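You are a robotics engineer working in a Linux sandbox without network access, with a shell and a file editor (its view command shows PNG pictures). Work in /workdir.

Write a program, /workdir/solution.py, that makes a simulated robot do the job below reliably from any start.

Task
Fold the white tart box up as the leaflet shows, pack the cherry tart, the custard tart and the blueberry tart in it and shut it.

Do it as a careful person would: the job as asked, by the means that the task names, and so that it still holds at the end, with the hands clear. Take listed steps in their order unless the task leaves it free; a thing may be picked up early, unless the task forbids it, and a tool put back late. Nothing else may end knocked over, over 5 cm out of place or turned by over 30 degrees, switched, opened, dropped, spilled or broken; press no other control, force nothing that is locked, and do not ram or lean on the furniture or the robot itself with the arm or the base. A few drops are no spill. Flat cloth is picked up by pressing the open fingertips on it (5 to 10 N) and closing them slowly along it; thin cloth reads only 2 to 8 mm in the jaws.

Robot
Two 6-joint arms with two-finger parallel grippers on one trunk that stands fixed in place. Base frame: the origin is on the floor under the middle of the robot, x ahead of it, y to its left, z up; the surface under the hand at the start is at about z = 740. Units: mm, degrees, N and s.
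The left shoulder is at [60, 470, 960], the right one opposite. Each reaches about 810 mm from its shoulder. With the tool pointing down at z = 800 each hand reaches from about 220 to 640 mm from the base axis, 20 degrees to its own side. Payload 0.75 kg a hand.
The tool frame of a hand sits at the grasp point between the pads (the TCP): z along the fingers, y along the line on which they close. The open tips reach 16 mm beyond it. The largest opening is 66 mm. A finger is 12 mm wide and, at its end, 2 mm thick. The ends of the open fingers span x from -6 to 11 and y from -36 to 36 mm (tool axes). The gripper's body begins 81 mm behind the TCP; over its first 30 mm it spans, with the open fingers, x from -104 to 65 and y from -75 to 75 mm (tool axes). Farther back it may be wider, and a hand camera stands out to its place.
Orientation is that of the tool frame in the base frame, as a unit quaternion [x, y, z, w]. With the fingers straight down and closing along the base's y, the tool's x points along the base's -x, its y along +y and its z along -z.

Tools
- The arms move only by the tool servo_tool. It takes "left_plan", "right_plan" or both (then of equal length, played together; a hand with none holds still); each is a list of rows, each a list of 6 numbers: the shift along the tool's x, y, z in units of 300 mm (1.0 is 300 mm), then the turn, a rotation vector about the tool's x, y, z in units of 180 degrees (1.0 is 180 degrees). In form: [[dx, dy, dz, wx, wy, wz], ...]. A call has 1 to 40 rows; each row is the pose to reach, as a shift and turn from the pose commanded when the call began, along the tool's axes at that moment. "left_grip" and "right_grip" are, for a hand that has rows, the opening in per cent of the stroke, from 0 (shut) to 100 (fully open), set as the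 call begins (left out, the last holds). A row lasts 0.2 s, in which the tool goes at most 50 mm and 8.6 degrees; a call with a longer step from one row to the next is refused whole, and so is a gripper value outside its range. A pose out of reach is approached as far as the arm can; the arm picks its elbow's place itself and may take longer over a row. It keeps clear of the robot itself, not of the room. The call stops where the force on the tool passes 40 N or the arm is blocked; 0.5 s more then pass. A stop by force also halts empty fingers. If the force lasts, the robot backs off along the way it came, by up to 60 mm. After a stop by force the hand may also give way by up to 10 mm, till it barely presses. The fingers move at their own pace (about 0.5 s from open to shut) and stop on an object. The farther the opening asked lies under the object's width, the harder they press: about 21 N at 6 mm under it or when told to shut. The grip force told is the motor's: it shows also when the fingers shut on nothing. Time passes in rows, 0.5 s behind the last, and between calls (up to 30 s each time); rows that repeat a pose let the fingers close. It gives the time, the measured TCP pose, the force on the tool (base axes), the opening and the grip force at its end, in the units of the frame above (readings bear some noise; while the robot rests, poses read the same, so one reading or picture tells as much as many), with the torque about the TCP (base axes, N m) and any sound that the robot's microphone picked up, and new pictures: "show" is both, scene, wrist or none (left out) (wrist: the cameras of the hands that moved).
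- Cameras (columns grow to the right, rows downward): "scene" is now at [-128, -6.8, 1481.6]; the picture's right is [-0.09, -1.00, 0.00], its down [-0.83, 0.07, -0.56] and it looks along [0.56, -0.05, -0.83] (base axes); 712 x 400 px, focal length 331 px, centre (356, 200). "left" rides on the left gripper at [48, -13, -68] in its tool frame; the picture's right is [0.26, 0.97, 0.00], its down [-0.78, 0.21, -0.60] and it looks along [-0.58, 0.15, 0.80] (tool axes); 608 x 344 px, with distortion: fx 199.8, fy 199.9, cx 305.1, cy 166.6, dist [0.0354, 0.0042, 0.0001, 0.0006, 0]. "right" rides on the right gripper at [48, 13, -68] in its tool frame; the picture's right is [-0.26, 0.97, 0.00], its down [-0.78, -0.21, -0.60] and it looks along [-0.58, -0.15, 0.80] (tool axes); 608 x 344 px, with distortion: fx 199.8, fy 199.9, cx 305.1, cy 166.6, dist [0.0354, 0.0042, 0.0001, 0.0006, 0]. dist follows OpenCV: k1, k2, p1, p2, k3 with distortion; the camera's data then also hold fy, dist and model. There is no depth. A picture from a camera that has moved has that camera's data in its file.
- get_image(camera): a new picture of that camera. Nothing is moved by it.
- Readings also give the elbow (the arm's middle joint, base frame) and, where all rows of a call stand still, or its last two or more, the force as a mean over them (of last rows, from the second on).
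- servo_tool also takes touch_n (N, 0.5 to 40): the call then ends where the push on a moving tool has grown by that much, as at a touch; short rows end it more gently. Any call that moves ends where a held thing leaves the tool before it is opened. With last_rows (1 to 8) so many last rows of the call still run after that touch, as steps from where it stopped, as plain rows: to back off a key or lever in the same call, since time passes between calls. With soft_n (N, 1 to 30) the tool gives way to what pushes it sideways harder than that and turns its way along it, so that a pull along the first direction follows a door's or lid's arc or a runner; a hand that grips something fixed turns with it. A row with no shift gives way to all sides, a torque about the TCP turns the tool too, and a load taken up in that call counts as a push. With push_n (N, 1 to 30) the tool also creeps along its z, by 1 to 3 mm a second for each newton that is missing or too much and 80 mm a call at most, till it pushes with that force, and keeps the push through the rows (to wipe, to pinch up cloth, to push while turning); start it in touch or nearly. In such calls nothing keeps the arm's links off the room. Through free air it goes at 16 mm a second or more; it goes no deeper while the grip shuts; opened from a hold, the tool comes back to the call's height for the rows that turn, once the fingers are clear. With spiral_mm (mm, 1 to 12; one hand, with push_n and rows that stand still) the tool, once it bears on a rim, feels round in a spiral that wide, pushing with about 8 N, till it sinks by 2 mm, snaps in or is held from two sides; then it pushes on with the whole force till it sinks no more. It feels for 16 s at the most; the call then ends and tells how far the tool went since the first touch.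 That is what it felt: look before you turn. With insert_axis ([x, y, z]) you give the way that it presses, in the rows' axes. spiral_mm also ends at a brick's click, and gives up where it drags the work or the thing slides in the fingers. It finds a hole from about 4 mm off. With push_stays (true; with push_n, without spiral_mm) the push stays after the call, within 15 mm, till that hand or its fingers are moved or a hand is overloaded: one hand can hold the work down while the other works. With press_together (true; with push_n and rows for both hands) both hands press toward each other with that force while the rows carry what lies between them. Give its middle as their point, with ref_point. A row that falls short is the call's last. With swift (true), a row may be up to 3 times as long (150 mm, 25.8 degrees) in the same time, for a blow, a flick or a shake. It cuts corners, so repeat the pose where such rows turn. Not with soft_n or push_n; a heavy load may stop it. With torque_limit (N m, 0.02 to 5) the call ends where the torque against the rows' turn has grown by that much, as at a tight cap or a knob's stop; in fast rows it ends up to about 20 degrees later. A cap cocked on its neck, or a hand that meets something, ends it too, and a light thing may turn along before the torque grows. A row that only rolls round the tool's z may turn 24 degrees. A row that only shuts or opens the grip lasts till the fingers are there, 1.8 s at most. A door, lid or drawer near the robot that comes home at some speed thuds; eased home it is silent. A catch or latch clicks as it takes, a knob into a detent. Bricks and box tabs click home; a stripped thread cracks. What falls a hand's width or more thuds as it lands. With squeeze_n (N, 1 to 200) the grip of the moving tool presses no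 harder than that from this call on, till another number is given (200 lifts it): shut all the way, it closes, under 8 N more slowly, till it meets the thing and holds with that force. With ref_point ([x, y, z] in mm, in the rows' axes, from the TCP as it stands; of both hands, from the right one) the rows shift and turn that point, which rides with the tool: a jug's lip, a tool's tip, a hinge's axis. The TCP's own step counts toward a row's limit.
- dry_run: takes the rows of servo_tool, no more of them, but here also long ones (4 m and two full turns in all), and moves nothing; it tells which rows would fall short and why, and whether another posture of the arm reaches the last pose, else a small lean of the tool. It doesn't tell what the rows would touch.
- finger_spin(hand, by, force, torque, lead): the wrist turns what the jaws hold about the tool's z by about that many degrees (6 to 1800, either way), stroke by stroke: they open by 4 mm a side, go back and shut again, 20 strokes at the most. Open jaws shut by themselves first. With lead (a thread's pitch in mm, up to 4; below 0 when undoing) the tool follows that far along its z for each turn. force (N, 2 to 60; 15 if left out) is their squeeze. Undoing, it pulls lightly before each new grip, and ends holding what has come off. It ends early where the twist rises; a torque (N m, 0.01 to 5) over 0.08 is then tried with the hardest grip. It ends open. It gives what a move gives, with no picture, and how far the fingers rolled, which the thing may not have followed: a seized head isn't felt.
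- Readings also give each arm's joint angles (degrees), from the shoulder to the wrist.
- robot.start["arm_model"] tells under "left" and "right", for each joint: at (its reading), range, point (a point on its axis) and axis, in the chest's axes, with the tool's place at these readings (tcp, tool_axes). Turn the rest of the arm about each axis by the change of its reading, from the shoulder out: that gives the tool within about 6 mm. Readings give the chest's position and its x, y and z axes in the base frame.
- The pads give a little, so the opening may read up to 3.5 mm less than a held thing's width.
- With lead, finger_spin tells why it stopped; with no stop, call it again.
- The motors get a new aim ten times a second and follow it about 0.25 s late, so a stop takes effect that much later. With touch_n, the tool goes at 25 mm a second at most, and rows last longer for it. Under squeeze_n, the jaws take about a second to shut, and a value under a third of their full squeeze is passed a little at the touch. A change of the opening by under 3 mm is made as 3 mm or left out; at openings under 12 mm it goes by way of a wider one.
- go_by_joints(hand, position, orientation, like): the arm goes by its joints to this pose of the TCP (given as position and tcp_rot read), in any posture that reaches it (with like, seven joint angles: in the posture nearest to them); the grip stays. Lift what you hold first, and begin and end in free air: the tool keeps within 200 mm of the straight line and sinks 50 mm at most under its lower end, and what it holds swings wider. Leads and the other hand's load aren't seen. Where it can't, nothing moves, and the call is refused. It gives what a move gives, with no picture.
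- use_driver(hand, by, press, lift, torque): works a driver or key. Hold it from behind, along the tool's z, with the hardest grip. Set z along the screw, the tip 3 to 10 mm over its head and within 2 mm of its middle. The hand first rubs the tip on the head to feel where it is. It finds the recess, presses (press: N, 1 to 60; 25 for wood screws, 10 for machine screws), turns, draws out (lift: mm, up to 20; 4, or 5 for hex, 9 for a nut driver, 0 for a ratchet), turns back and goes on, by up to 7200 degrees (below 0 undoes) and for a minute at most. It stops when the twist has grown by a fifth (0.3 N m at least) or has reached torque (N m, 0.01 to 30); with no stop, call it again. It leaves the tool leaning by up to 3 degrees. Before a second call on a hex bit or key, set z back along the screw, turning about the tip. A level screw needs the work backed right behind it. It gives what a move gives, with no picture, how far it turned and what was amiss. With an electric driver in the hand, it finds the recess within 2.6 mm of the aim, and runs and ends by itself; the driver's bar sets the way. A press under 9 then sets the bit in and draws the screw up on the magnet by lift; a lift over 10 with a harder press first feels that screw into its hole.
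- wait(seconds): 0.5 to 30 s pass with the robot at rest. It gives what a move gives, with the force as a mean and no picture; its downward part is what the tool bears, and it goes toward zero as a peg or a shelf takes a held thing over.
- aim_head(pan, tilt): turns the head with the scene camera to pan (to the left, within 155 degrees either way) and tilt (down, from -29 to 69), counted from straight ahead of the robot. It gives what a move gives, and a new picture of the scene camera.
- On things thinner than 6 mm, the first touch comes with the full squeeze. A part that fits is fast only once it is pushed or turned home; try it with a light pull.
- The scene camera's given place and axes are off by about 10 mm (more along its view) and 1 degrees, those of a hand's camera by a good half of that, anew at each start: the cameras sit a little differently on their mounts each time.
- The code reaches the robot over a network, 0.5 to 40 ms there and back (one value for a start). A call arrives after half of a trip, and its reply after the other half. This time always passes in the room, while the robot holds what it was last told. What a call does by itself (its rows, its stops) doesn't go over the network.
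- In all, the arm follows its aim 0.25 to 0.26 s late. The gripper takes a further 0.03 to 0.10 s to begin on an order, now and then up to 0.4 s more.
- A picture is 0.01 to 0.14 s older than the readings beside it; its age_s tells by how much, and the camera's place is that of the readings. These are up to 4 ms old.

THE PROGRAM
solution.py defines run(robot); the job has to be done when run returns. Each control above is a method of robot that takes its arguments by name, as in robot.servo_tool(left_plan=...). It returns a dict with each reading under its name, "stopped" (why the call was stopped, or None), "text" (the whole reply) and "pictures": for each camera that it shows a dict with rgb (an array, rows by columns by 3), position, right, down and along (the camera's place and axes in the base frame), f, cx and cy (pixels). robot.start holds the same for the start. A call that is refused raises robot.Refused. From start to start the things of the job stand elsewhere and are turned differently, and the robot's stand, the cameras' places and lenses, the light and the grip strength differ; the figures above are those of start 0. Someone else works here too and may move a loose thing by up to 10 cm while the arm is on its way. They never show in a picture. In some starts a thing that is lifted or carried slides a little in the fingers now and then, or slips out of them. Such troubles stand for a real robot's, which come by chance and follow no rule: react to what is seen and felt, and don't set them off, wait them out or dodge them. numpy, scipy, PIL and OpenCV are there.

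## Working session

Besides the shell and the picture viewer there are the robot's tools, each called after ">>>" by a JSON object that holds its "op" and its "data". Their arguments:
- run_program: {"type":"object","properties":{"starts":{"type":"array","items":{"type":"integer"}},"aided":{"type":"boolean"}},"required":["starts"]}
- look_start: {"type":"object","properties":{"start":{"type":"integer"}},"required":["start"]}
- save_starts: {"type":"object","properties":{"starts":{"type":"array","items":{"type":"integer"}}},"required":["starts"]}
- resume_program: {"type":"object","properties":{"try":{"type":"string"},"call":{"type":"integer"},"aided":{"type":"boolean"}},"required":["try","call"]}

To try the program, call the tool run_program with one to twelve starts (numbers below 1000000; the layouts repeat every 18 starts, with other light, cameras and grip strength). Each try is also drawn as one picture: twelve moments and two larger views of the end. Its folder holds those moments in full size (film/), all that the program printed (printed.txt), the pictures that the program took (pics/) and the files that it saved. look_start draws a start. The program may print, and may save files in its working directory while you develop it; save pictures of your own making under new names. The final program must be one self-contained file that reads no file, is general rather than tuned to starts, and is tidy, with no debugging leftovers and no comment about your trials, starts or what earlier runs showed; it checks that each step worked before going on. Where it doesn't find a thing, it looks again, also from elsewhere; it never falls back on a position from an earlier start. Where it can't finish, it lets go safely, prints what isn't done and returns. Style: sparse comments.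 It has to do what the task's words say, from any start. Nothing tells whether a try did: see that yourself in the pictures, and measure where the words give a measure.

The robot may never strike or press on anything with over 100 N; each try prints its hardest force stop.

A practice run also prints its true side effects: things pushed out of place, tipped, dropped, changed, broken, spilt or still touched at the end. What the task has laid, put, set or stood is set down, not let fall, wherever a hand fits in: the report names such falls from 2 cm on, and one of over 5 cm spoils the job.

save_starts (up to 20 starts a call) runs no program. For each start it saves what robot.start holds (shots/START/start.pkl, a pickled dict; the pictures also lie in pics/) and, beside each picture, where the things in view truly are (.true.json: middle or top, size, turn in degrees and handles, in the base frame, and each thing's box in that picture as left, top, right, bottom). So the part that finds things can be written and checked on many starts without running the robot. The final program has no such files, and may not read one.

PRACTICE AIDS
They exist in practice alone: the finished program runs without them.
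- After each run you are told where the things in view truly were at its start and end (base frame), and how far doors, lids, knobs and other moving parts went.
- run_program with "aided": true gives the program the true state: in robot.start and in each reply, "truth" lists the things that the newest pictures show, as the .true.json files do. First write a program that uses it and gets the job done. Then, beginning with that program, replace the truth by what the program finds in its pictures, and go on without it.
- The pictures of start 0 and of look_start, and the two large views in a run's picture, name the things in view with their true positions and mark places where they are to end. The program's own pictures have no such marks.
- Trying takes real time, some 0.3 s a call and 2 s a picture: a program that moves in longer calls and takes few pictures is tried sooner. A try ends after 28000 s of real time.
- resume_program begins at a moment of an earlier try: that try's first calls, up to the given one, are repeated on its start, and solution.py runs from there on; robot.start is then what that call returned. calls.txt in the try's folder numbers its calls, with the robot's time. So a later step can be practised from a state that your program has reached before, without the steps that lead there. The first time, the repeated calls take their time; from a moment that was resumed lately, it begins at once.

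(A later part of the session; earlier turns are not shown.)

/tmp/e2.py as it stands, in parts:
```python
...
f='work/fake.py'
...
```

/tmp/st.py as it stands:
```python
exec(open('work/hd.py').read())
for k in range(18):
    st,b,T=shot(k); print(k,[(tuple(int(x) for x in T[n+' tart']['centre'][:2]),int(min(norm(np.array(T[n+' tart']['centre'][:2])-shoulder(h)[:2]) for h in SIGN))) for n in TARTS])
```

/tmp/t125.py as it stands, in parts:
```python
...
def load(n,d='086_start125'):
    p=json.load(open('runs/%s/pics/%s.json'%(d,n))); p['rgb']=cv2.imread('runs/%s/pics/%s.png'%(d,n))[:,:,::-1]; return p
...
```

```bash
cd /workdir && ls runs/097_start137/pics | sed -n '/^6[0-5]/p' | grep png | tr '\n' ' '; grep -n get_image runs/097_start137/calls.txt | sed -n '100,200p' | tr '\n' ' '; cat work/calls.py; cat src/dev.py
```

```text
600_right.png 608_scene.png 609_left.png 618_scene.png 621_scene.png 622_left.png 625_scene.png 626_left.png 634_scene.png 638_scene.png 639_left.png 642_scene.png 643_left.png 650_scene.png 651_scene.png 654_scene.png 655_right.png 420:420 710.9 s get_image 428:428 728.8 s get_image 429:429 728.9 s get_image 436:436 738.0 s get_image 437:437 738.1 s get_image 479:479 809.4 s get_image 480:480 809.4 s get_image 488:488 827.5 s get_image 489:489 827.6 s get_image 496:496 839.9 s get_image 497:497 840.0 s get_image 505:505 864.8 s get_image 506:506 864.8 s get_image 509:509 870.0 s get_image 510:510 870.0 s get_image 519:519 896.6 s get_image 520:520 896.6 s get_image 529:529 916.2 s get_image 530:530 916.3 s get_image 556:556 950.5 s get_image 557:557 950.5 s get_image 562:562 959.4 s get_image 563:563 959.4 s get_image 571:571 970.0 s get_image 572:572 970.0 s get_image 581:581 1000.1 s get_image 584:584 1007.0 s get_image 585:585 1007.1 s get_image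 588:588 1015.2 s get_image 589:589 1015.3 s get_image 597:597 1044.3 s get_image 601:601 1051.3 s get_image 602:602 1051.3 s get_image 605:605 1059.2 s get_image 606:606 1059.3 s get_image 613:613 1076.2 s get_image 614:614 1076.3 s get_image 617:617 1082.7 s get_image 618:618 1082.7 s get_image 624:624 1091.6 s get_image 625:625 1091.6 s get_image 632:632 1105.2 s get_image 633:633 1105.3 s get_image 636:636 1111.6 s get_image 637:637 1111.6 s get_image 644:644 1121.8 s get_image 645:645 1121.8 s get_image 652:652 1135.4 s get_image 653:653 1135.5 s get_image 656:656 1141.8 s get_image 657:657 1141.8 s get_image 663:663 1150.9 s get_image 664:664 1150.9 s get_image 671:671 1164.5 s get_image 672:672 1164.6 s get_image 675:675 1170.9 s get_image 676:676 1171.0 s get_image 681:681 1178.9 s get_image 682:682 1179.0 s get_image 689:689 1192.6 s get_image 690:690 1192.7 s get_image 693:693 1199.1 s get_image 694:694 1199.2 s get_image 701:701 1209.6 s get_image 702:702 1209.6 s get_image 709:709 1223.5 s get_image 710:710 1223.6 s get_image import pickle,sys,numpy as np
np.set_printoptions(precision=0,suppress=True,linewidth=200)
sys.path.insert(0,'/workdir')
import solution
L=pickle.load(open('runs/%s/log.pkl'%sys.argv[1],'rb'))
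for i in range(int(sys.argv[2]),min(len(L),int(sys.argv[3]))):
    e=L[i]
    s='%d %s '%(i,e.get('call'))
    if 'left_position' in e:
        s+='L%s w%.0f F%s R%s w%.0f F%s'%(np.array(e['left_position']),e['left_gripper_width'],np.array(e['left_force']),np.array(e['right_position']),e['right_gripper_width'],np.array(e['right_force']))
    if e.get('truth'):
        T={t['name']:t for t in e['truth']}
        s+=' '+' '.join('%s%s'%(n[:3],np.array(T[n]['centre'])) for n in ('white tart box','cherry tart','custard tart','blueberry tart') if n in T)
        s+=' '+' '.join('%s=%.0f'%(n,T['white tart box '+n]['now']) for n in ('back wall','lid','lid flap','left lid wing','right lid wing') if 'white tart box '+n in T)
    print(s)


# ======== development hooks
import pickle, time
np.set_printoptions(precision=1, suppress=True, linewidth=220)
CAL8={'left':[0.92,1.39,-0.8,-3.39,0.55,-0.51, 0,-0.07,-0.03,0.22,0.05,0.32, -2.41,0.33,0.6,-0.31,0.16,0.21],
      'right':[-1.31,1.1,-1.33,2.53,1.46,-1.46, 0,-0.06,0.19,-0.44,0.33,0.22, -3.43,4.5,3.38,0.02,-0.72,-0.36]}
TRUE={'front':'front wall','top':'wall top','inner':'inner wall','back':'back wall','lid':'lid','flap':'lid flap'}
for n_,t_ in (('near','left'),('far','right')):
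    TRUE.update({n_+' side':t_+' side',n_+' wing':t_+' lid wing',n_+' front ear':t_+' front ear',n_+' back ear':t_+' back ear'})
def short(n): return ''.join(w[0] for w in n.split()) if ' ' in n else n[:3]
def true_box(things,box):
    th={t['name']:t for t in things}; src=[];dst=[]
    for n,t in TRUE.items():
        t=th.get('white tart box '+t)
        if t: box.angle[n]=t['now']
    if box.angle['top']>60 and box.angle['front']==0: box.angle['front']=90.
    b0=box.base; box.base=np.eye(4); F=box.frames(); box.base=b0
    for n in ('front','back','near side','far side','top','inner','lid','flap'):
        t=th.get('white tart box '+TRUE[n])
        if t and PANELS[n][0]=='base':
            src.append(tf(F[n],PANELS[n][1][:3,3])[:2]); dst.append(t['pivot'][:2])
    if 'white tart box' in th: src.append([0,0]); dst.append(th['white tart box']['centre'][:2])
    if len(src)>1:
        s=np.array(src,float)@[1,1j]; d=np.array(dst,float)@[1,1j]; a=np.angle(((d-d.mean())*np.conj(s-s.mean())).sum()); c=d.mean()-s.mean()*np.exp(1j*a)
        box.base=flat_pose(c.real,c.imag,deg(a))
    return th
def say(box): return '(%.1f %.1f %.1f) '%(*box.base[:2,3],yaw_of(box.base))+' '.join('%s=%.0f'%(short(n),a) for n,a in box.angle.items() if abs(a)>.6)
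class Spy:
    """wraps the robot: logs all replies"""
    def __init__(s,robot): s.r=robot; s.start=robot.start; s.log=[dict(robot.start)]; s.Refused=robot.Refused; s.job=None
    def __getattr__(s,name):
        def call(**kw):
            r=getattr(s.r,name)(**kw); e=dict(r); e['call']=name; s.log.append(e)
            if s.job: e['cal']={h:a.cal.copy() for h,a in s.job.arm.items()}; e['goal']={h:a.goal for h,a in s.job.arm.items()}
            n=[l[:170] for l in r.get('text','').split('\n') if not l.startswith(('stops so','clock','left_','right_','chest','head','left joints','right joints','scene','left cam','right cam'))]
            if n and name!='get_image' or r.get('stopped') or r.get('sound'): print('  NOTE',len(s.log)-1,*[l.split('; the comm')[0].split('(the read')[0] for l in n])
            return r
        return call
    def save(s): pickle.dump(s.log,open('log.pkl','wb'))
```

```bash
cd /workdir && python - <<'E'
import pickle,cv2,numpy as np,sys
sys.path.insert(0,'/workdir')
import solution
L=pickle.load(open('runs/097_start137/log.pkl','rb'))
ims=[]
for i in (588,589,605,606,624,625):
    p=L[i]['pictures']; n=list(p)[0]; im=cv2.cvtColor(np.uint8(p[n]['rgb']),cv2.COLOR_RGB2BGR)
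    im=cv2.resize(im,(712,400)); cv2.putText(im,'%d %s'%(i,n),(5,18),0,.6,(0,255,255),2); ims.append(im)
cv2.imwrite('/tmp/a.png',np.vstack([np.hstack(ims[i:i+2]) for i in range(0,6,2)]))
E
```

```text
(no output)
```

View /tmp/a.png

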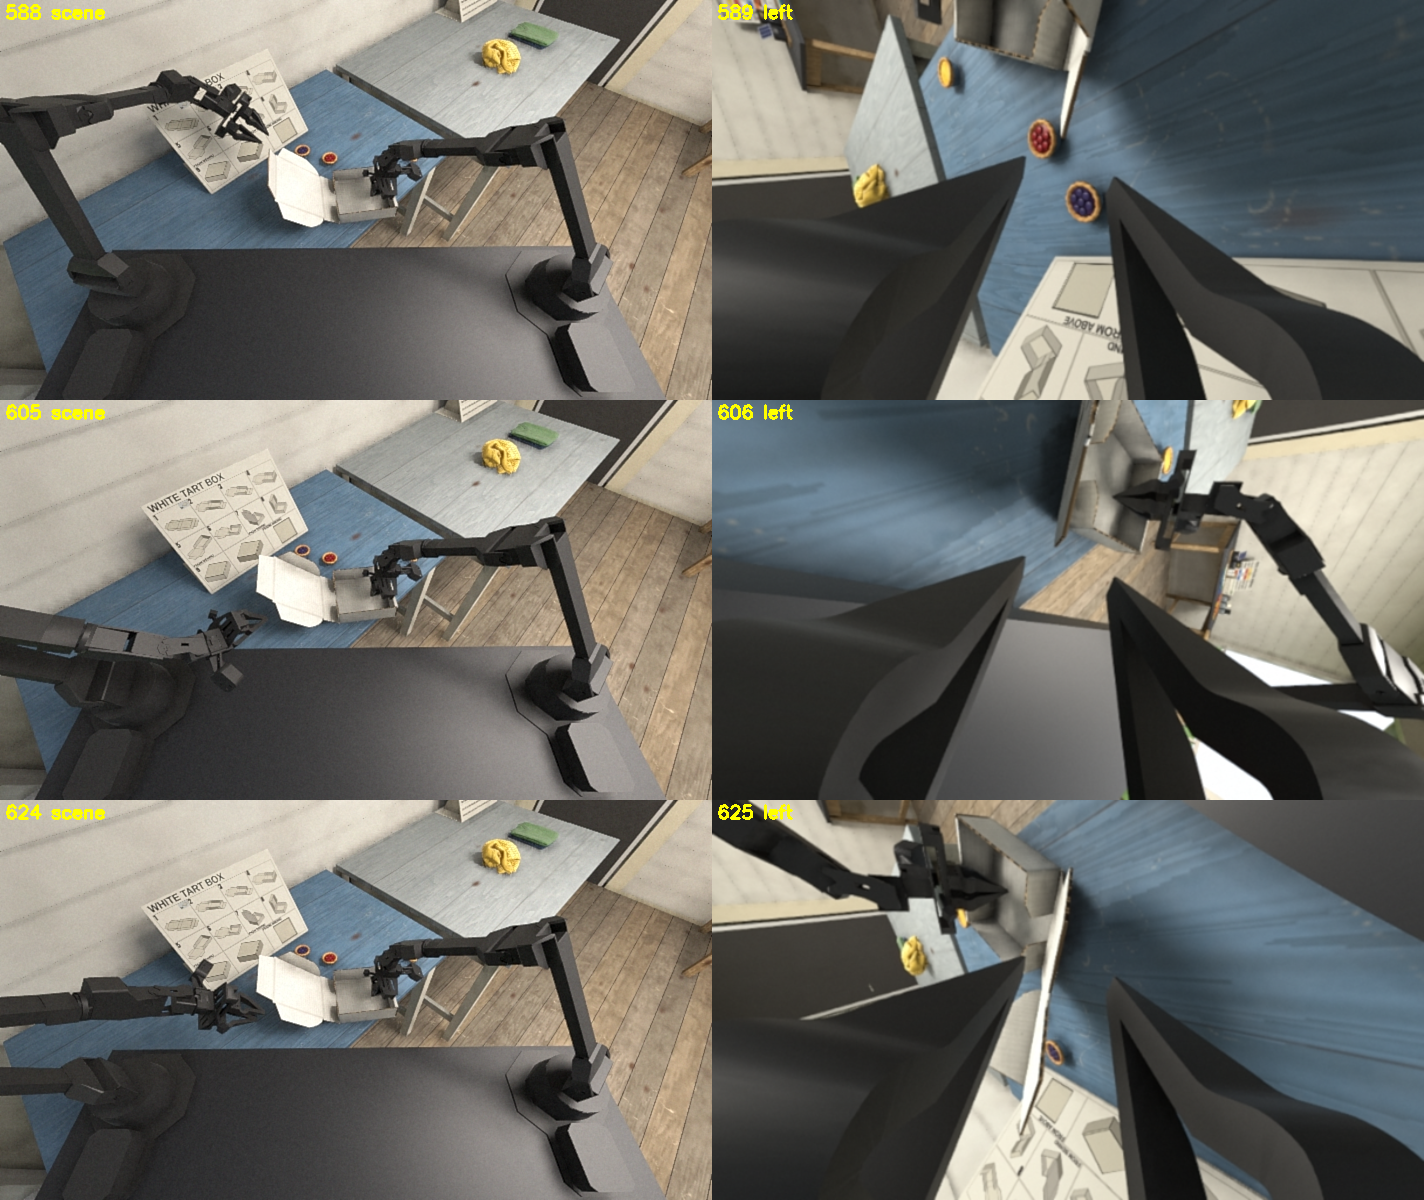

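```bash
cd /workdir && ls -t work | head -50; grep -l "guesses" work/*.py | head; cat work/st.py; cat work/mk.sh work/final.sh work/ed.py
```

```text
src_ctx16a
fake.py
k8.py
k7.py
k6.py
k5.py
calls.py
src_ctx15a
k4.py
k3.py
k1.py
k2.py
j3.py
j2.py
j1.py
recal.py
insides.py
final_v4.py
src_ctx14a
s_far.py
reachmap.py
parked.pkl
parked.py
track.py
src_ctx13b
final_v3.py
src_ctx13a
src_ctx12b
final_v2.py
s_normal.py
touch.py
src_ctx12a
ends.py
mont.py
final_v1.py
src_ctx11b
i5.py
i4.py
i3.py
i2.py
i1.py
src_ctx11a
h9.py
a.png
h8.py
h7.py
h6.py
h5.py
h4.py
src_ctx10b
work/c_see_old.py
work/ev.py
work/final_v1.py
work/final_v2.py
work/final_v3.py
work/final_v4.py
work/g5.py
work/g9.py
work/h2.py
work/h6.py
import zlib
exec(open('work/fake.py').read().split("def ev(k)")[0])
def load(run,mark):
    M=pickle.load(open('runs/%s/marks.pkl'%run,'rb')); d=pickle.loads(zlib.decompress(M[mark]))
    s=Q(int(run.split('start')[1])%18); s.box=Box(*d['box']); s.tarts=d['tarts']; s.true={k:v.copy() for k,v in s.tarts.items()}
    s.room.outline=d['room'][0]; s.room.edge,s.room.obstacle=map(np.float32,d['room'][1:]); s.room.lean=d['lean']; s.__dict__.update(d['more'])
    return s
# mk.sh [try call]...
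cd /workdir; cat src/a_base.py src/b_box.py src/c_see.py src/d_plan.py src/e_job.py src/dev.py src/x1.py src/s.py > solution.py
python3 - "$@" >> solution.py <<'P'
import pickle,base64,sys,numpy as np
a=sys.argv[1:]
def sig(r): return [float(x) for x in (r['left_position']+r['right_position'] if 'left_position' in r else list(list(r['pictures'].values())[0]['rgb'][::7,::7].mean((0,1)))*2)]
for t,c in zip(a[::2],a[1::2]):
    c,m=(c.split(':')*2)[:2]
    L=pickle.load(open('runs/%s/log.pkl'%t,'rb')); M=pickle.load(open('runs/%s/marks.pkl'%t,'rb')); off=M.get('off',0)
    print('STATES.append((%r,%s,%r,%r))'%(base64.b64encode(M[int(m)]),c,sig(L[int(c)-off]),t))
P
python3 -m py_compile solution.py
cd /workdir; cat src/a_base.py src/b_box.py src/c_see.py src/d_plan.py src/e_job.py src/f_run.py > solution.py; python3 -m py_compile solution.py
A,B,C,D,E=['/workdir/src/%s.py'%f for f in ('a_base','b_box','c_see','d_plan','e_job')]
def sub(f,a,b):
    s=open(f).read(); assert s.count(a)==1,(f,a,s.count(a)); open(f,'w').write(s.replace(a,b))
def between(f,a,b,new):
    s=open(f).read(); assert s.count(a)==1,(f,a,s.count(a)); i=s.index(a); j=s.index(b,i+len(a)) if b else len(s); open(f,'w').write(s[:i]+new+s[j:])
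```

```bash
cd /workdir && python work/calls.py 097_start142 652 720 | cut -c1-260
```

```text
652 servo_tool L[296.  437.  965.2] w66 F[-0.4  0.2  0.4] R[ 304.8 -444.2  966.4] w66 F[-0.3  0.4  0.4] whi[435.   5. 742.] che[607. 277. 751.] cus[594. 145. 751.] blu[599. 209. 751.] back wall=-0 lid=0 lid flap=0 left lid wing=0 right lid wing=0
653 servo_tool L[296.9 437.2 965.6] w66 F[ 0.1 -0.5  0.3] R[ 304.8 -444.2  966.4] w66 F[-0.2  0.3  0.8] whi[435.   5. 742.] che[607. 277. 751.] cus[594. 145. 751.] blu[599. 209. 751.] back wall=-0 lid=0 lid flap=0 left lid wing=0 right lid wing=0
654 servo_tool L[383.8 332.8 845.4] w61 F[-1.7  0.6 -0.3] R[ 304.7 -444.2  966.3] w66 F[ 0.   0.3 -1.1] whi[435.   5. 742.] che[607. 277. 751.] cus[594. 145. 751.] blu[599. 209. 751.] back wall=-0 lid=0 lid flap=0 left lid wing=0 right lid wing=0
655 get_image  whi[435.   5. 742.] che[607. 277. 751.] cus[594. 145. 751.] blu[599. 209. 751.] back wall=-0 lid=0 lid flap=0 left lid wing=0 right lid wing=0
656 get_image  whi[435.   5. 742.] che[607. 277. 751.] cus[594. 145. 751.] blu[599. 209. 751.] back wall=-0 lid=0 lid flap=0 left lid wing=0 right lid wing=0
657 servo_tool L[385.7 334.3 763.6] w61 F[-0.5 -0.3 -0.1] R[ 304.7 -444.2  966.3] w66 F[ 0.4  0.3 -0.3] whi[435.   5. 742.] che[607. 277. 751.] cus[594. 145. 751.] blu[599. 209. 751.] back wall=-0 lid=0 lid flap=0 left lid wing=0 right lid wing=0
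658 servo_tool L[385.7 336.  763.2] w61 F[ 0.   0.6 -0.2] R[ 304.6 -444.2  966.3] w66 F[-0.2 -2.  -0.4] whi[435.   5. 742.] che[607. 277. 751.] cus[594. 145. 751.] blu[599. 209. 751.] back wall=-0 lid=0 lid flap=0 left lid wing=0 right lid wing=0
659 servo_tool L[385.5 335.  763.3] w61 F[-2.   0.5 -0.3] R[ 304.6 -444.1  966.2] w66 F[-0.2  0.  -0.3] whi[435.   5. 742.] che[607. 277. 751.] cus[594. 145. 751.] blu[599. 209. 751.] back wall=-0 lid=0 lid flap=0 left lid wing=0 right lid wing=0
660 servo_tool L[385.3 334.8 763.4] w61 F[-0.5  0.9 -1.2] R[ 304.6 -444.1  966.2] w66 F[-0.3 -0.3  0.8] whi[435.   5. 742.] che[607. 277. 751.] cus[594. 145. 751.] blu[599. 209. 751.] back wall=-0 lid=0 lid flap=0 left lid wing=0 right lid wing=0
661 servo_tool L[385.6 334.9 758.8] w60 F[-1.7 -1.3 18.3] R[ 304.6 -444.1  966.2] w66 F[-0.3  0.5  0.3] whi[435.   5. 742.] che[607. 277. 751.] cus[594. 145. 751.] blu[599. 209. 751.] back wall=-0 lid=0 lid flap=0 left lid wing=0 right lid wing=0
662 servo_tool L[385.6 335.  758.3] w60 F[-1.6 -0.1 26.5] R[ 304.6 -444.1  966.2] w66 F[ 0.1 -0.8 -0.2] whi[435.   5. 742.] che[607. 277. 751.] cus[594. 145. 751.] blu[599. 209. 751.] back wall=-0 lid=0 lid flap=0 left lid wing=0 right lid wing=0
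663 servo_tool L[385.3 334.8 758.3] w60 F[ 1.4 -1.2 20.7] R[ 304.6 -444.1  966.2] w66 F[-0.1 -0.3  0.2] whi[435.   5. 742.] che[607. 277. 751.] cus[594. 145. 751.] blu[599. 209. 751.] back wall=-0 lid=0 lid flap=0 left lid wing=0 right lid wing=0
664 servo_tool L[385.3 335.  758.3] w61 F[-0.2 -0.2 19.8] R[ 304.6 -444.1  966.2] w66 F[-0.6  0.3  0.3] whi[435.   5. 742.] che[607. 277. 751.] cus[594. 145. 751.] blu[599. 209. 751.] back wall=-0 lid=0 lid flap=0 left lid wing=0 right lid wing=0
665 servo_tool L[385.3 335.  758.4] w61 F[-2.3  1.1 25. ] R[ 304.6 -444.1  966.2] w66 F[-0.5 -0.5  0.3] whi[435.   5. 742.] che[607. 277. 751.] cus[594. 145. 751.] blu[599. 209. 751.] back wall=-0 lid=0 lid flap=0 left lid wing=0 right lid wing=0
666 servo_tool L[385.9 332.3 758.5] w55 F[-4.8  5.1 27.1] R[ 304.6 -444.   966.2] w66 F[-0.5  0.   1.1] whi[435.   5. 742.] che[607. 277. 751.] cus[594. 145. 751.] blu[599. 209. 751.] back wall=-0 lid=0 lid flap=0 left lid wing=0 right lid wing=0
667 servo_tool L[385.9 332.2 759. ] w55 F[-4.5  6.8 30. ] R[ 304.6 -444.   966.2] w66 F[-1.1 -0.3 -0.2] whi[435.   5. 742.] che[607. 277. 751.] cus[594. 145. 751.] blu[599. 209. 751.] back wall=-0 lid=0 lid flap=1 left lid wing=0 right lid wing=0
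668 servo_tool L[385.3 325.7 767.9] w53 F[-1.5  7.3 25.4] R[ 304.6 -444.   966.2] w66 F[-0.2 -0.4  0. ] whi[435.   5. 742.] che[607. 277. 751.] cus[594. 145. 751.] blu[599. 209. 751.] back wall=-0 lid=0 lid flap=26 left lid wing=0 right lid wing=0
669 servo_tool L[385.9 316.5 772.8] w50 F[-1.7  7.9 24.6] R[ 304.6 -444.   966.1] w66 F[ 0.5 -0.1 -0.3] whi[435.   5. 742.] che[607. 277. 751.] cus[594. 145. 751.] blu[599. 209. 751.] back wall=-0 lid=0 lid flap=48 left lid wing=0 right lid wing=0
670 servo_tool L[387.3 308.8 774.1] w46 F[-4.   8.3 23.8] R[ 304.5 -444.   966.1] w66 F[ 0.   0.1 -0.3] whi[435.   5. 742.] che[607. 277. 751.] cus[594. 145. 751.] blu[599. 209. 751.] back wall=-0 lid=0 lid flap=65 left lid wing=0 right lid wing=0
671 wait L[387.3 308.8 774. ] w46 F[-3.5  7.8 24.4] R[ 304.5 -444.1  966. ] w66 F[0.1 0.6 0.6] whi[435.   5. 742.] che[607. 277. 751.] cus[594. 145. 751.] blu[599. 209. 751.] back wall=-0 lid=0 lid flap=65 left lid wing=0 right lid wing=0
672 servo_tool L[386.9 309.5 770.2] w36 F[ 1.  -0.7  2.3] R[ 304.4 -444.1  966. ] w66 F[-0.6  0.2 -0.2] whi[436.   1. 742.] che[607. 277. 751.] cus[594. 145. 751.] blu[599. 209. 751.] back wall=-0 lid=0 lid flap=34 left lid wing=0 right lid wing=0
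673 go_by_joints L[386.8 309.6 770.1] w35 F[ 1.1 -1.2  4.1] R[ 304.4 -444.1  966. ] w66 F[-0.7  0.5  0.5] whi[436.   1. 742.] che[607. 277. 751.] cus[594. 145. 751.] blu[599. 209. 751.] back wall=-0 lid=0 lid flap=34 left lid wing=0 right lid wing=0
674 go_by_joints L[386.8 309.6 770. ] w35 F[ 1.  -1.3  3.5] R[ 304.2 -444.3  965.4] w66 F[ 0.2 -0.9  0.6] whi[436.   1. 742.] che[607. 277. 751.] cus[594. 145. 751.] blu[599. 209. 751.] back wall=-0 lid=0 lid flap=34 left lid wing=0 right lid wing=0
675 servo_tool L[386.8 309.5 770. ] w35 F[-2.   1.5  3.8] R[ 304.  -444.3  965.2] w66 F[ 1.5 -0.6  0.7] whi[436.   1. 742.] che[607. 277. 751.] cus[594. 145. 751.] blu[599. 209. 751.] back wall=-0 lid=0 lid flap=34 left lid wing=0 right lid wing=0
676 servo_tool L[387.1 313.3 775.2] w50 F[ 2.8 -1.6 16.8] R[ 303.9 -444.4  965. ] w66 F[-0.7  0.1  0.8] whi[436.   1. 742.] che[607. 277. 751.] cus[594. 145. 751.] blu[599. 209. 751.] back wall=-0 lid=0 lid flap=34 left lid wing=0 right lid wing=0
677 servo_tool L[386.9 315.1 777.9] w57 F[ 2.  -1.8 15.1] R[ 303.7 -444.4  964.9] w66 F[1.1 0.7 1.1] whi[436.   1. 742.] che[607. 277. 751.] cus[594. 145. 751.] blu[599. 209. 751.] back wall=-0 lid=-0 lid flap=34 left lid wing=0 right lid wing=0
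678 servo_tool L[386.4 317.4 780.7] w64 F[ 5.3 -1.6 13.7] R[ 303.6 -444.4  964.6] w66 F[0.4 0.1 1.1] whi[436.   1. 742.] che[607. 277. 751.] cus[594. 145. 751.] blu[599. 209. 751.] back wall=0 lid=-0 lid flap=34 left lid wing=0 right lid wing=0
679 servo_tool L[384.1 342.  761.3] w66 F[ 0.8  1.  13. ] R[ 303.3 -444.5  964.2] w66 F[ 1.1 -0.1  1.1] whi[436.   1. 742.] che[607. 277. 751.] cus[594. 145. 751.] blu[599. 209. 751.] back wall=0 lid=-0 lid flap=33 left lid wing=0 right lid wing=0
680 servo_tool L[383.8 341.1 769. ] w66 F[-1.1  0.3 -0.8] R[ 303.1 -444.5  964.1] w66 F[-0.3  0.8  0. ] whi[436.   1. 742.] che[607. 277. 751.] cus[594. 145. 751.] blu[599. 209. 751.] back wall=0 lid=-0 lid flap=33 left lid wing=0 right lid wing=0
681 servo_tool L[385.2 340.  838.2] w66 F[ 0.4 -0.7 -1.2] R[ 303.2 -444.4  964. ] w66 F[-0.1  0.7  0.8] whi[436.   1. 742.] che[607. 277. 751.] cus[594. 145. 751.] blu[599. 209. 751.] back wall=0 lid=-0 lid flap=33 left lid wing=0 right lid wing=0
682 get_image  whi[436.   1. 742.] che[607. 277. 751.] cus[594. 145. 751.] blu[599. 209. 751.] back wall=0 lid=-0 lid flap=33 left lid wing=0 right lid wing=0
683 get_image  whi[436.   1. 742.] che[607. 277. 751.] cus[594. 145. 751.] blu[599. 209. 751.] back wall=0 lid=-0 lid flap=33 left lid wing=0 right lid wing=0
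684 servo_tool L[384.7 338.6 856.1] w66 F[ 0.  -0.3  0.2] R[ 303.1 -444.4  963.9] w66 F[ 0.6 -0.4  1.4] whi[436.   1. 742.] che[607. 277. 751.] cus[594. 145. 751.] blu[599. 209. 751.] back wall=0 lid=-0 lid flap=33 left lid wing=0 right lid wing=0
685 servo_tool L[297.4 436.  964.5] w66 F[ 2.4 -0.4 -0.6] R[ 303.  -444.4  963.7] w66 F[-0.4  0.6  0.4] whi[436.   1. 742.] che[607. 277. 751.] cus[594. 145. 751.] blu[599. 209. 751.] back wall=0 lid=-0 lid flap=33 left lid wing=0 right lid wing=0
686 servo_tool L[297.4 436.1 964.5] w66 F[ 1.  -0.1  1.8] R[ 303.6 -443.1  964.1] w66 F[2.2 0.7 1. ] whi[436.   1. 742.] che[607. 277. 751.] cus[594. 145. 751.] blu[599. 209. 751.] back wall=0 lid=-0 lid flap=33 left lid wing=0 right lid wing=0
687 servo_tool L[297.3 436.2 964.5] w66 F[ 0.6 -0.1 -0.4] R[441.2 -35.2 849.3] w0 F[ 2.5  1.8 -0.1] whi[436.   1. 742.] che[607. 277. 751.] cus[594. 145. 751.] blu[599. 209. 751.] back wall=0 lid=-0 lid flap=33 left lid wing=0 right lid wing=0
688 get_image  whi[436.   1. 742.] che[607. 277. 751.] cus[594. 145. 751.] blu[599. 209. 751.] back wall=0 lid=-0 lid flap=33 left lid wing=0 right lid wing=0
689 get_image  whi[436.   1. 742.] che[607. 277. 751.] cus[594. 145. 751.] blu[599. 209. 751.] back wall=0 lid=-0 lid flap=33 left lid wing=0 right lid wing=0
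690 servo_tool L[297.2 436.2 964.4] w66 F[ 0.5 -0.4 -0.1] R[439.7 -34.6 761.6] w0 F[-2.5 -1.2 -0.3] whi[436.   1. 742.] che[607. 277. 751.] cus[594. 145. 751.] blu[599. 209. 751.] back wall=0 lid=-0 lid flap=33 left lid wing=0 right lid wing=0
691 servo_tool L[297.2 436.2 964.4] w66 F[ 1.3  1.4 -0.4] R[439.7 -34.9 755.9] w0 F[-6.2 -5.9 23.3] whi[436.   1. 741.] che[607. 277. 751.] cus[594. 145. 751.] blu[599. 209. 751.] back wall=0 lid=-0 lid flap=33 left lid wing=0 right lid wing=0
692 servo_tool L[297.1 436.3 964.5] w66 F[ 1.3  0.5 -1.3] R[439.7 -34.9 755.9] w0 F[-6.4 -6.  21.9] whi[436.   1. 741.] che[607. 277. 751.] cus[594. 145. 751.] blu[599. 209. 751.] back wall=0 lid=-0 lid flap=33 left lid wing=0 right lid wing=0
693 servo_tool L[383.6 377.1 867. ] w0 F[ 1.1  0.1 -0.8] R[439.7 -34.8 755.9] w0 F[-6.2 -5.7 21.8] whi[436.   1. 741.] che[607. 277. 751.] cus[594. 145. 751.] blu[599. 209. 751.] back wall=0 lid=-0 lid flap=33 left lid wing=0 right lid wing=0
694 get_image  whi[436.   1. 741.] che[607. 277. 751.] cus[594. 145. 751.] blu[599. 209. 751.] back wall=0 lid=-0 lid flap=33 left lid wing=0 right lid wing=0
695 get_image  whi[436.   1. 741.] che[607. 277. 751.] cus[594. 145. 751.] blu[599. 209. 751.] back wall=0 lid=-0 lid flap=33
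696 servo_tool L[390.  378.9 769.7] w0 F[ 0.4  0.  -1.4] R[439.8 -34.8 755.9] w0 F[-4.1 -5.5 21.4] whi[436.   1. 741.] che[607. 277. 751.] cus[594. 145. 751.] blu[599. 209. 751.] back wall=0 lid=-0 lid flap=33
697 servo_tool L[387.9 379.4 768.7] w0 F[ 0.5  0.9 -0.4] R[439.8 -34.8 755.9] w0 F[-4.4 -6.  21.9] whi[436.   1. 741.] che[607. 277. 751.] cus[594. 145. 751.] blu[599. 209. 751.] back wall=0 lid=-0 lid flap=33
698 servo_tool L[387.2 379.9 767.9] w0 F[-0.3  0.4 -1.8] R[439.8 -34.7 756. ] w0 F[-5.6 -5.2 22.4] whi[436.   1. 741.] che[607. 277. 751.] cus[594. 145. 751.] blu[599. 209. 751.] back wall=0 lid=-0 lid flap=33
699 servo_tool L[390.3 352.8 765.1] w0 F[ 0.4 -0.3 -1.1] R[439.8 -34.7 756. ] w0 F[-4.7 -5.1 21.3] whi[436.   1. 741.] che[607. 277. 751.] cus[594. 145. 751.] blu[599. 209. 751.] back wall=0 lid=-0 lid flap=34
700 servo_tool L[405.7 261.8 907.1] w0 F[-0.3  0.9 -0.3] R[439.9 -34.6 756. ] w0 F[-5.  -3.7 21.9] whi[436.   1. 741.] che[607. 277. 751.] cus[594. 145. 751.] blu[599. 209. 751.] lid=37 lid flap=37 right lid wing=0
701 servo_tool L[414.5 221.5 893.2] w66 F[0.2 0.7 0.4] R[440.  -34.6 756. ] w0 F[-5.  -4.5 21.9] whi[437.   1. 741.] che[607. 277. 751.] cus[594. 145. 751.] blu[599. 209. 751.] lid=62 lid flap=35 left lid wing=0 right lid wing=0
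702 servo_tool L[425.9 165.7 814.8] w66 F[-0.2  1.  -1.2] R[440.  -34.5 756. ] w0 F[-4.4 -4.7 21.6] whi[437.   2. 741.] che[607. 277. 751.] cus[594. 145. 751.] blu[599. 209. 751.] back wall=12 lid=84 right lid wing=0
703 servo_tool L[440.9 128.1 814. ] w66 F[-2.8  8.4  2.1] R[441.4 -35.5 755.9] w0 F[-3.8 -4.9 22.4] whi[438.   1. 741.] che[607. 277. 751.] cus[594. 145. 751.] blu[599. 209. 751.] back wall=6 lid=132 right lid wing=0
704 wait L[441.8 126.2 816.5] w66 F[-1.1  5.1  1.7] R[441.6 -35.5 755.9] w0 F[-3.3 -4.1 22.2] whi[438.   1. 741.] che[607. 277. 751.] cus[594. 145. 751.] blu[599. 209. 751.] back wall=6 lid=132 right lid wing=0
705 get_image  whi[438.   1. 741.] che[607. 277. 751.] cus[594. 145. 751.] blu[599. 209. 751.] back wall=6 lid=132 right lid wing=0
706 servo_tool L[417.8 219.9 813.5] w66 F[-1.5  0.5  1.1] R[441.6 -35.4 756. ] w0 F[-4.7 -4.2 22.2] whi[438.   1. 741.] che[607. 277. 751.] cus[594. 145. 751.] blu[599. 209. 751.] back wall=-0 lid=74 lid flap=29 left lid wing=0 right lid wing=0
707 servo_tool L[393.8 347.7 831.2] w66 F[-1.2 -0.3  0.7] R[441.6 -35.3 756. ] w0 F[-3.8 -3.7 22.3] whi[438.   1. 741.] che[607. 277. 751.] cus[594. 145. 751.] blu[599. 209. 751.] back wall=-0 lid=74 lid flap=29
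708 get_image  whi[438.   1. 741.] che[607. 277. 751.] cus[594. 145. 751.] blu[599. 209. 751.] back wall=-0 lid=74 lid flap=29
709 get_image  whi[438.   1. 741.] che[607. 277. 751.] cus[594. 145. 751.] blu[599. 209. 751.] back wall=-0 lid=74 lid flap=29 left lid wing=0 right lid wing=0
710 servo_tool L[394.6 345.  851.4] w66 F[ 0.3  0.2 -0.8] R[441.7 -35.3 756. ] w0 F[-2.7 -3.8 22.3] whi[439.   1. 741.] che[607. 277. 751.] cus[594. 145. 751.] blu[599. 209. 751.] back wall=-0 lid=74 lid flap=29 left lid wing=0 right lid wing=0
711 servo_tool L[296.8 437.1 965. ] w66 F[ 2.1 -0.5 -0.7] R[441.7 -35.2 756. ] w0 F[-3.5 -3.9 22. ] whi[439.   1. 741.] che[607. 277. 751.] cus[594. 145. 751.] blu[599. 209. 751.] back wall=-0 lid=74 lid flap=29 left lid wing=0 right lid wing=0
712 servo_tool L[296.7 437.1 965. ] w66 F[ 1.8 -0.5  0.4] R[441.3 -33.9 758.6] w0 F[ 2.6  3.2 -1.1] whi[438.   1. 742.] che[607. 277. 751.] cus[594. 145. 751.] blu[599. 209. 751.] back wall=-0 lid=74 lid flap=30 left lid wing=0 right lid wing=0
713 servo_tool L[296.7 437.1 965. ] w66 F[ 1.  -0.1  0.8] R[443.5 -54.3 834. ] w0 F[-0.8 -1.7 -0.1] whi[438.   1. 742.] che[607. 277. 751.] cus[594. 145. 751.] blu[599. 209. 751.] back wall=-0 lid=74 lid flap=30 left lid wing=0 right lid wing=0
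714 servo_tool L[296.7 437.1 965. ] w66 F[ 0.6 -0.9 -0.4] R[445.2 -52.5 851.7] w0 F[ 2.7  1.6 -0.2] whi[438.   1. 742.] che[607. 277. 751.] cus[594. 145. 751.] blu[599. 209. 751.] back wall=-0 lid=74 lid flap=30 left lid wing=0 right lid wing=0
715 servo_tool L[296.6 437.1 964.9] w66 F[0.2 0.1 0.3] R[ 304.7 -440.9  966.7] w66 F[ 0.  -0.1  1.3] whi[438.   1. 742.] che[607. 277. 751.] cus[594. 145. 751.] blu[599. 209. 751.] back wall=-0 lid=74 lid flap=30 left lid wing=0 right lid wing=0
716 get_image  whi[438.   1. 742.] che[607. 277. 751.] cus[594. 145. 751.] blu[599. 209. 751.] back wall=-0 lid=74 lid flap=30 left lid wing=0 right lid wing=0
717 servo_tool L[296.6 437.1 964.9] w66 F[ 1.6 -0.3 -0.1] R[ 303.9 -442.8  965.7] w66 F[ 0.  -0.5 -0.8] whi[438.   1. 742.] che[607. 277. 751.] cus[594. 145. 751.] blu[599. 209. 751.] back wall=-0 lid=74 lid flap=30 left lid wing=0 right lid wing=0
718 servo_tool L[296.5 437.1 964.9] w66 F[ 1.4 -0.2 -0.5] R[441.1 -35.1 852.5] w0 F[1.5 0.4 0.6] whi[438.   1. 742.] che[607. 277. 751.] cus[594. 145. 751.] blu[599. 209. 751.] back wall=-0 lid=74 lid flap=30 left lid wing=0 right lid wing=0
719 get_image  whi[438.   1. 742.] che[607. 277. 751.] cus[594. 145. 751.] blu[599. 209. 751.] back wall=-0 lid=74 lid flap=30 left lid wing=0 right lid wing=0
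```

```bash
cd /workdir && bash work/mk.sh && cat > work/m1.py <<'E'
import pickle,sys,glob,re,numpy as np
sys.path.insert(0,'/workdir')
import solution
for d in sorted(glob.glob('runs/09[0-7]_start*')):
    try: L=pickle.load(open(d+'/log.pkl','rb'))
    except Exception as e: continue
    seq=[];ears=None;last={}
    for i,e in enumerate(L):
        if not e.get('truth'): continue
        T={t['name'][15:]:t.get('now') for t in e['truth'] if t['name'].startswith('white tart box ')}
        last.update(T)
        if last.get('back wall',0)+last.get('lid',0)>8 and not seq: ears=prev
        if last.get('back wall',0)+last.get('lid',0)>8 or seq:
            seq.append('%s/%s'%tuple('%.0f'%T[k] if k in T else '-' for k in ('back wall','lid')))
            if len(seq)>7: break
        prev=(last.get('left back ear'),last.get('right back ear'))
    if seq: print(d[5:],ears,*seq)
E
python work/m1.py; ls runs | tail -100 | tr '\n' ' '
```

```text
093_start1 (0.0, 0.0) 5/5 5/5 15/14 15/14 -/16 -/16 -/15 59/11
093_start2 (0.0, 0.0) 6/6 6/6 16/14 16/14 -/18 -/18 -/17 59/13
093_start8 (0.0, 0.0) 5/5 5/5 15/14 15/14 -/17 -/17 -/19 59/15
094_start127 (86.2, 86.4) -/23 -/28 54/22 85/20 86/19 86/19 39/10 39/10
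094_start128 (86.4, 87.1) -/17 -/16 60/12 90/10 90/10 90/10 41/3 40/3
094_start129 (86.8, 87.0) -/21 -/24 56/18 87/17 88/16 88/16 39/8 39/8
094_start130 (86.1, 86.4) -/16 -/16 60/12 90/10 90/10 90/10 41/3 40/3
094_start131 (86.2, 86.6) -/19 -/21 57/16 88/14 88/13 88/13 40/6 40/6
094_start132 (86.2, 87.4) -/22 -/24 57/19 87/17 88/16 88/16 39/8 39/8
094_start133 (87.1, 86.8) -/25 -/31 53/26 84/23 85/22 85/22 38/12 38/12
094_start134 (87.1, 86.1) -/22 -/24 55/19 87/17 88/16 88/16 39/8 39/8
094_start135 (86.8, 86.4) -/29 -/39 48/36 81/32 82/30 82/30 37/17 37/17
094_start136 (86.6, 87.1) -/24 -/25 56/20 88/18 88/17 88/17 40/9 40/9
094_start138 (86.9, 86.4) -/16 -/16 58/12 89/10 90/9 90/9 41/3 40/3
094_start144 (86.4, 86.2) -/20 -/19 58/15 88/13 88/12 88/12 39/6 39/6
095_start1 (0.0, 0.0) -/18 -/18 59/14 88/12 89/11 89/11 40/5 40/5
095_start136 (0.0, 0.0) -/19 -/18 58/13 89/12 89/12 89/12 40/5 40/5
095_start2 (0.1, 0.0) -/18 -/17 60/13 89/12 90/11 90/11 40/4 40/4
095_start8 (0.0, 0.0) -/19 -/19 58/14 90/13 90/12 90/12 40/6 40/6
096_start1 (0.1, 0.0) -/19 -/20 58/15 88/13 88/12 88/12 39/6 39/6
096_start136 (0.0, 0.0) -/21 -/21 57/17 88/15 88/14 88/14 39/7 39/7
096_start2 (0.1, 0.0) -/20 -/21 57/16 87/15 88/14 88/14 39/6 39/6
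096_start8 (0.0, 0.0) -/18 -/19 57/14 89/13 90/12 90/12 40/5 40/5
097_start126 (86.5, 86.3) -/24 -/29 53/24 85/21 85/20 85/20 38/10 38/10
097_start131 (86.4, 86.8) -/25 -/32 50/28 83/24 84/23 84/23 38/12 38/12
097_start133 (85.7, 86.9) -/26 -/32 52/27 84/24 85/23 85/23 38/12 38/12
097_start135 (86.4, 86.7) -/23 -/31 54/25 86/23 86/22 86/22 39/12 39/12
097_start136 (86.7, 87.5) -/28 -/40 47/36 81/32 82/30 82/30 38/17 38/17
097_start137 (86.3, 87.1) -/21 -/23 58/18 88/16 88/15 88/15 39/7 39/7
097_start139 (86.2, 85.7) -/22 -/23 57/18 87/16 88/16 88/16 39/8 39/8
097_start140 (86.4, 85.7) -/21 -/22 57/17 88/15 88/14 88/14 39/7 39/7
097_start141 (86.5, 86.5) -/22 -/25 56/20 87/18 88/17 88/17 39/8 39/8
097_start142 (79.7, 86.2) -/37 -/62 12/84 6/132 6/132 6/132 -0/74 -0/74
097_start143 (87.1, 86.4) -/28 -/30 53/25 85/22 85/21 85/21 38/12 38/12
097_start145 (86.6, 86.2) -/20 -/23 56/18 86/16 87/15 87/15 39/7 39/7
083_start87 083_start95 084_start86 084_start88 084_start90 084_start91 085_start100 085_start101 085_start102 085_start103 085_start104 085_start105 085_start106 085_start107 085_start96 085_start97 085_start98 085_start99 086_start108 086_start109 086_start110 086_start111 086_start112 086_start113 086_start114 086_start115 086_start117 086_start119 086_start124 086_start125 087_start105 087_start108 087_start114 087_start115 087_start124 087_start125 088_start126 088_start127 088_start128 088_start129 088_start130 088_start131 088_start132 088_start133 088_start134 088_start135 088_start136 088_start137 089_start138 089_start139 089_start140 089_start141 089_start142 089_start143 089_start144 089_start145 089_start146 089_start147 089_start148 089_start149 090_start126 090_start138 090_start144 091_start138 092_start138 093_start1 093_start2 093_start8 094_start127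 094_start128 094_start129 094_start130 094_start131 094_start132 094_start133 094_start134 094_start135 094_start136 094_start138 094_start144 095_start1 095_start136 095_start2 095_start8 096_start1 096_start136 096_start2 096_start8 097_start126 097_start131 097_start133 097_start135 097_start136 097_start137 097_start139 097_start140 097_start141 097_start142 097_start143 097_start145 
```

```bash
cd /workdir; python work/calls.py 097_start142 630 652 | cut -c1-120
```

```text
630 servo_tool L[480.9 103.9 860.8] w24 F[ 0.4  0.7 -0.1] R[448.7 -91.9 805. ] w50 F[-2.  -2.  20.9] whi[434.   5. 742.]
631 get_image  whi[434.   5. 742.] che[607. 277. 751.] cus[594. 145. 751.] blu[599. 209. 751.] back wall=-0 lid=0 left l
632 get_image  whi[434.   5. 742.] che[607. 277. 751.] cus[594. 145. 751.] blu[599. 209. 751.] back wall=-0 lid=0 right 
633 servo_tool L[481.5 102.7 864. ] w24 F[ 1.  -1.5 -0.1] R[448.7 -91.9 805. ] w50 F[-1.3 -1.5 20.7] whi[434.   5. 742.]
634 servo_tool L[344.2  74.9 853.9] w36 F[ 2.6 -3.6  0. ] R[448.7 -91.9 805. ] w50 F[-0.8 -1.  19.5] whi[434.   5. 742.]
635 get_image  whi[434.   5. 742.] che[607. 277. 751.] cus[594. 145. 751.] blu[599. 209. 751.] back wall=-0 lid=0 left l
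636 get_image  whi[434.   5. 742.] cus[594. 145. 751.] blu[599. 209. 751.] back wall=-0 lid=0 lid flap=0 left lid wing=0
637 servo_tool L[320.6  97.  797.4] w36 F[-2.3  2.8 -0.3] R[448.7 -91.9 805. ] w50 F[-1.9 -0.9 20.9] whi[434.   5. 742.]
638 servo_tool L[319.7  96.  797.5] w36 F[ 0.2 -0.4 -0.7] R[448.7 -91.9 805. ] w50 F[-0.6 -2.  20.6] whi[435.   5. 742.]
639 servo_tool L[319.   95.7 797.7] w2 F[ 0.2 -0.9  1.3] R[448.7 -91.8 805. ] w50 F[-1.3 -1.9 19.9] whi[435.   5. 742.] 
640 servo_tool L[365.1  68.1 792.5] w4 F[ 0.  -0.6  0.3] R[448.7 -91.6 805. ] w50 F[-1.3 -1.1 19.9] whi[435.   5. 741.] 
641 wait L[365.1  68.2 792.6] w4 F[ 1.7 -0.9  0.8] R[448.7 -91.6 805. ] w50 F[-1.4 -1.5 20.3] whi[435.   5. 741.] cus[59
642 servo_tool L[368.2  91.3 792.2] w2 F[0.  0.7 0.9] R[448.7 -91.6 804.9] w50 F[-0.5 -0.7 20.3] whi[435.   5. 741.] cus
643 servo_tool L[367.8  90.9 791.9] w24 F[ 0.  -1.4 -0.1] R[448.7 -91.6 804.9] w50 F[-1.4 -0.9 20.1] whi[435.   5. 742.]
644 servo_tool L[332.9  87.  847. ] w24 F[-2.   2.6  0.3] R[448.7 -91.6 804.9] w50 F[-0.8 -0.2 19.8] whi[435.   5. 742.]
645 get_image  whi[435.   5. 742.] che[607. 277. 751.] cus[594. 145. 751.] blu[599. 209. 751.] back wall=-0 lid=-0 lid f
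646 get_image  whi[435.   5. 742.] che[607. 277. 751.] cus[594. 145. 751.] blu[599. 209. 751.] back wall=-0 lid=-0 left 
647 servo_tool L[335.   84.4 851.5] w24 F[ 0.5 -2.1 -0.5] R[448.7 -91.6 804.9] w50 F[-0.4 -1.3 20.4] whi[435.   5. 742.]
648 servo_tool L[295.2 437.1 964.8] w66 F[-0.5  0.2 -0.6] R[448.8 -91.6 804.9] w50 F[ 0.  -0.7 20.1] whi[435.   5. 742.]
649 servo_tool L[295.4 437.1 964.9] w66 F[-0.4  0.6 -1. ] R[447.8 -91.9 809.9] w50 F[ 0.5  0.1 -1.4] whi[435.   5. 742.]
650 servo_tool L[295.6 437.1 965.1] w66 F[-0.2  0.  -0.3] R[ 454.4 -136.4  886.1] w50 F[ 0.8 -0.6 -0.6] whi[435.   5. 74
651 servo_tool L[295.7 437.1 965.1] w66 F[-0.8  0.3  0.2] R[ 454.1 -136.4  886.2] w50 F[-1.6 -1.2  0.3] whi[435.   5. 74
```

```bash
cd /workdir && cat > work/m2.py <<'E'
import pickle,sys,glob,re,numpy as np
sys.path.insert(0,'/workdir')
import solution
from solution import *
for d in sorted(glob.glob('runs/09[47]_start*')):
    try: L=pickle.load(open(d+'/log.pkl','rb'))
    except Exception as e: continue
    out=[]
    for ear in ('right front ear','left front ear','right back ear','left back ear'):
        seq=[(i,t['now'],e) for i,e in enumerate(L) if e.get('truth') for t in e['truth'] if t['name']=='white tart box '+ear]
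        k=int(np.argmax([s[1] for s in seq])); i,a,e=seq[k]
        hand='right' if 'front' in ear else 'left'
        rest=[s[1] for s in seq if i+3<=s[0]<=i+8]
        out.append('%.0f(w%.1f)->%s'%(a,e.get(hand+'_gripper_width',-1),'%.0f'%rest[-1] if rest else '?'))
    print(d[5:],*out)
E
python work/m2.py
```

```text
094_start127 149(w2.1)->86 150(w2.1)->87 150(w2.1)->87 149(w2.1)->86
094_start128 150(w2.1)->87 150(w2.3)->87 150(w2.3)->87 149(w2.1)->86
094_start129 151(w2.2)->88 149(w2.2)->86 150(w2.2)->87 150(w2.2)->87
094_start130 150(w2.2)->87 150(w2.2)->87 149(w2.2)->87 149(w2.2)->86
094_start131 149(w2.1)->86 150(w2.1)->87 150(w2.1)->87 149(w2.1)->86
094_start132 151(w2.1)->87 149(w2.1)->87 151(w2.1)->88 149(w2.1)->86
094_start133 150(w2.1)->87 150(w2.1)->87 151(w2.2)->87 150(w2.1)->87
094_start134 150(w2.0)->87 149(w2.2)->87 149(w2.0)->86 150(w2.0)->87
094_start135 150(w2.2)->87 150(w2.2)->87 150(w2.2)->87 150(w2.2)->87
094_start136 150(w2.2)->87 150(w2.2)->87 150(w2.2)->87 150(w2.2)->87
094_start138 151(w2.2)->87 150(w2.2)->86 149(w2.2)->87 150(w2.2)->87
094_start144 150(w2.3)->87 150(w2.3)->87 149(w2.1)->86 149(w2.3)->87
097_start126 149(w2.2)->86 150(w2.2)->87 149(w2.1)->86 150(w2.2)->87
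097_start131 149(w2.1)->86 150(w2.1)->87 150(w2.1)->87 149(w2.1)->86
097_start133 150(w2.1)->87 150(w2.1)->87 150(w2.1)->87 147(w2.2)->86
097_start135 149(w2.2)->87 150(w2.2)->87 150(w2.2)->87 150(w2.2)->87
097_start136 150(w2.2)->87 149(w2.2)->86 151(w2.2)->88 150(w2.2)->87
097_start137 149(w2.3)->86 150(w2.3)->86 151(w2.3)->87 149(w2.3)->87
097_start139 150(w2.1)->87 150(w2.2)->87 149(w2.2)->86 149(w2.2)->86
097_start140 150(w2.1)->87 150(w2.1)->87 149(w2.1)->86 149(w2.1)->87
097_start141 150(w2.0)->87 150(w2.3)->87 150(w2.3)->87 149(w2.0)->87
097_start142 151(w2.1)->87 150(w2.2)->87 149(w2.1)->86 138(w3.6)->80
097_start143 150(w2.2)->87 150(w2.2)->87 149(w2.2)->87 151(w2.2)->87
097_start145 150(w2.3)->87 150(w2.1)->87 150(w2.1)->86 150(w2.1)->87
```

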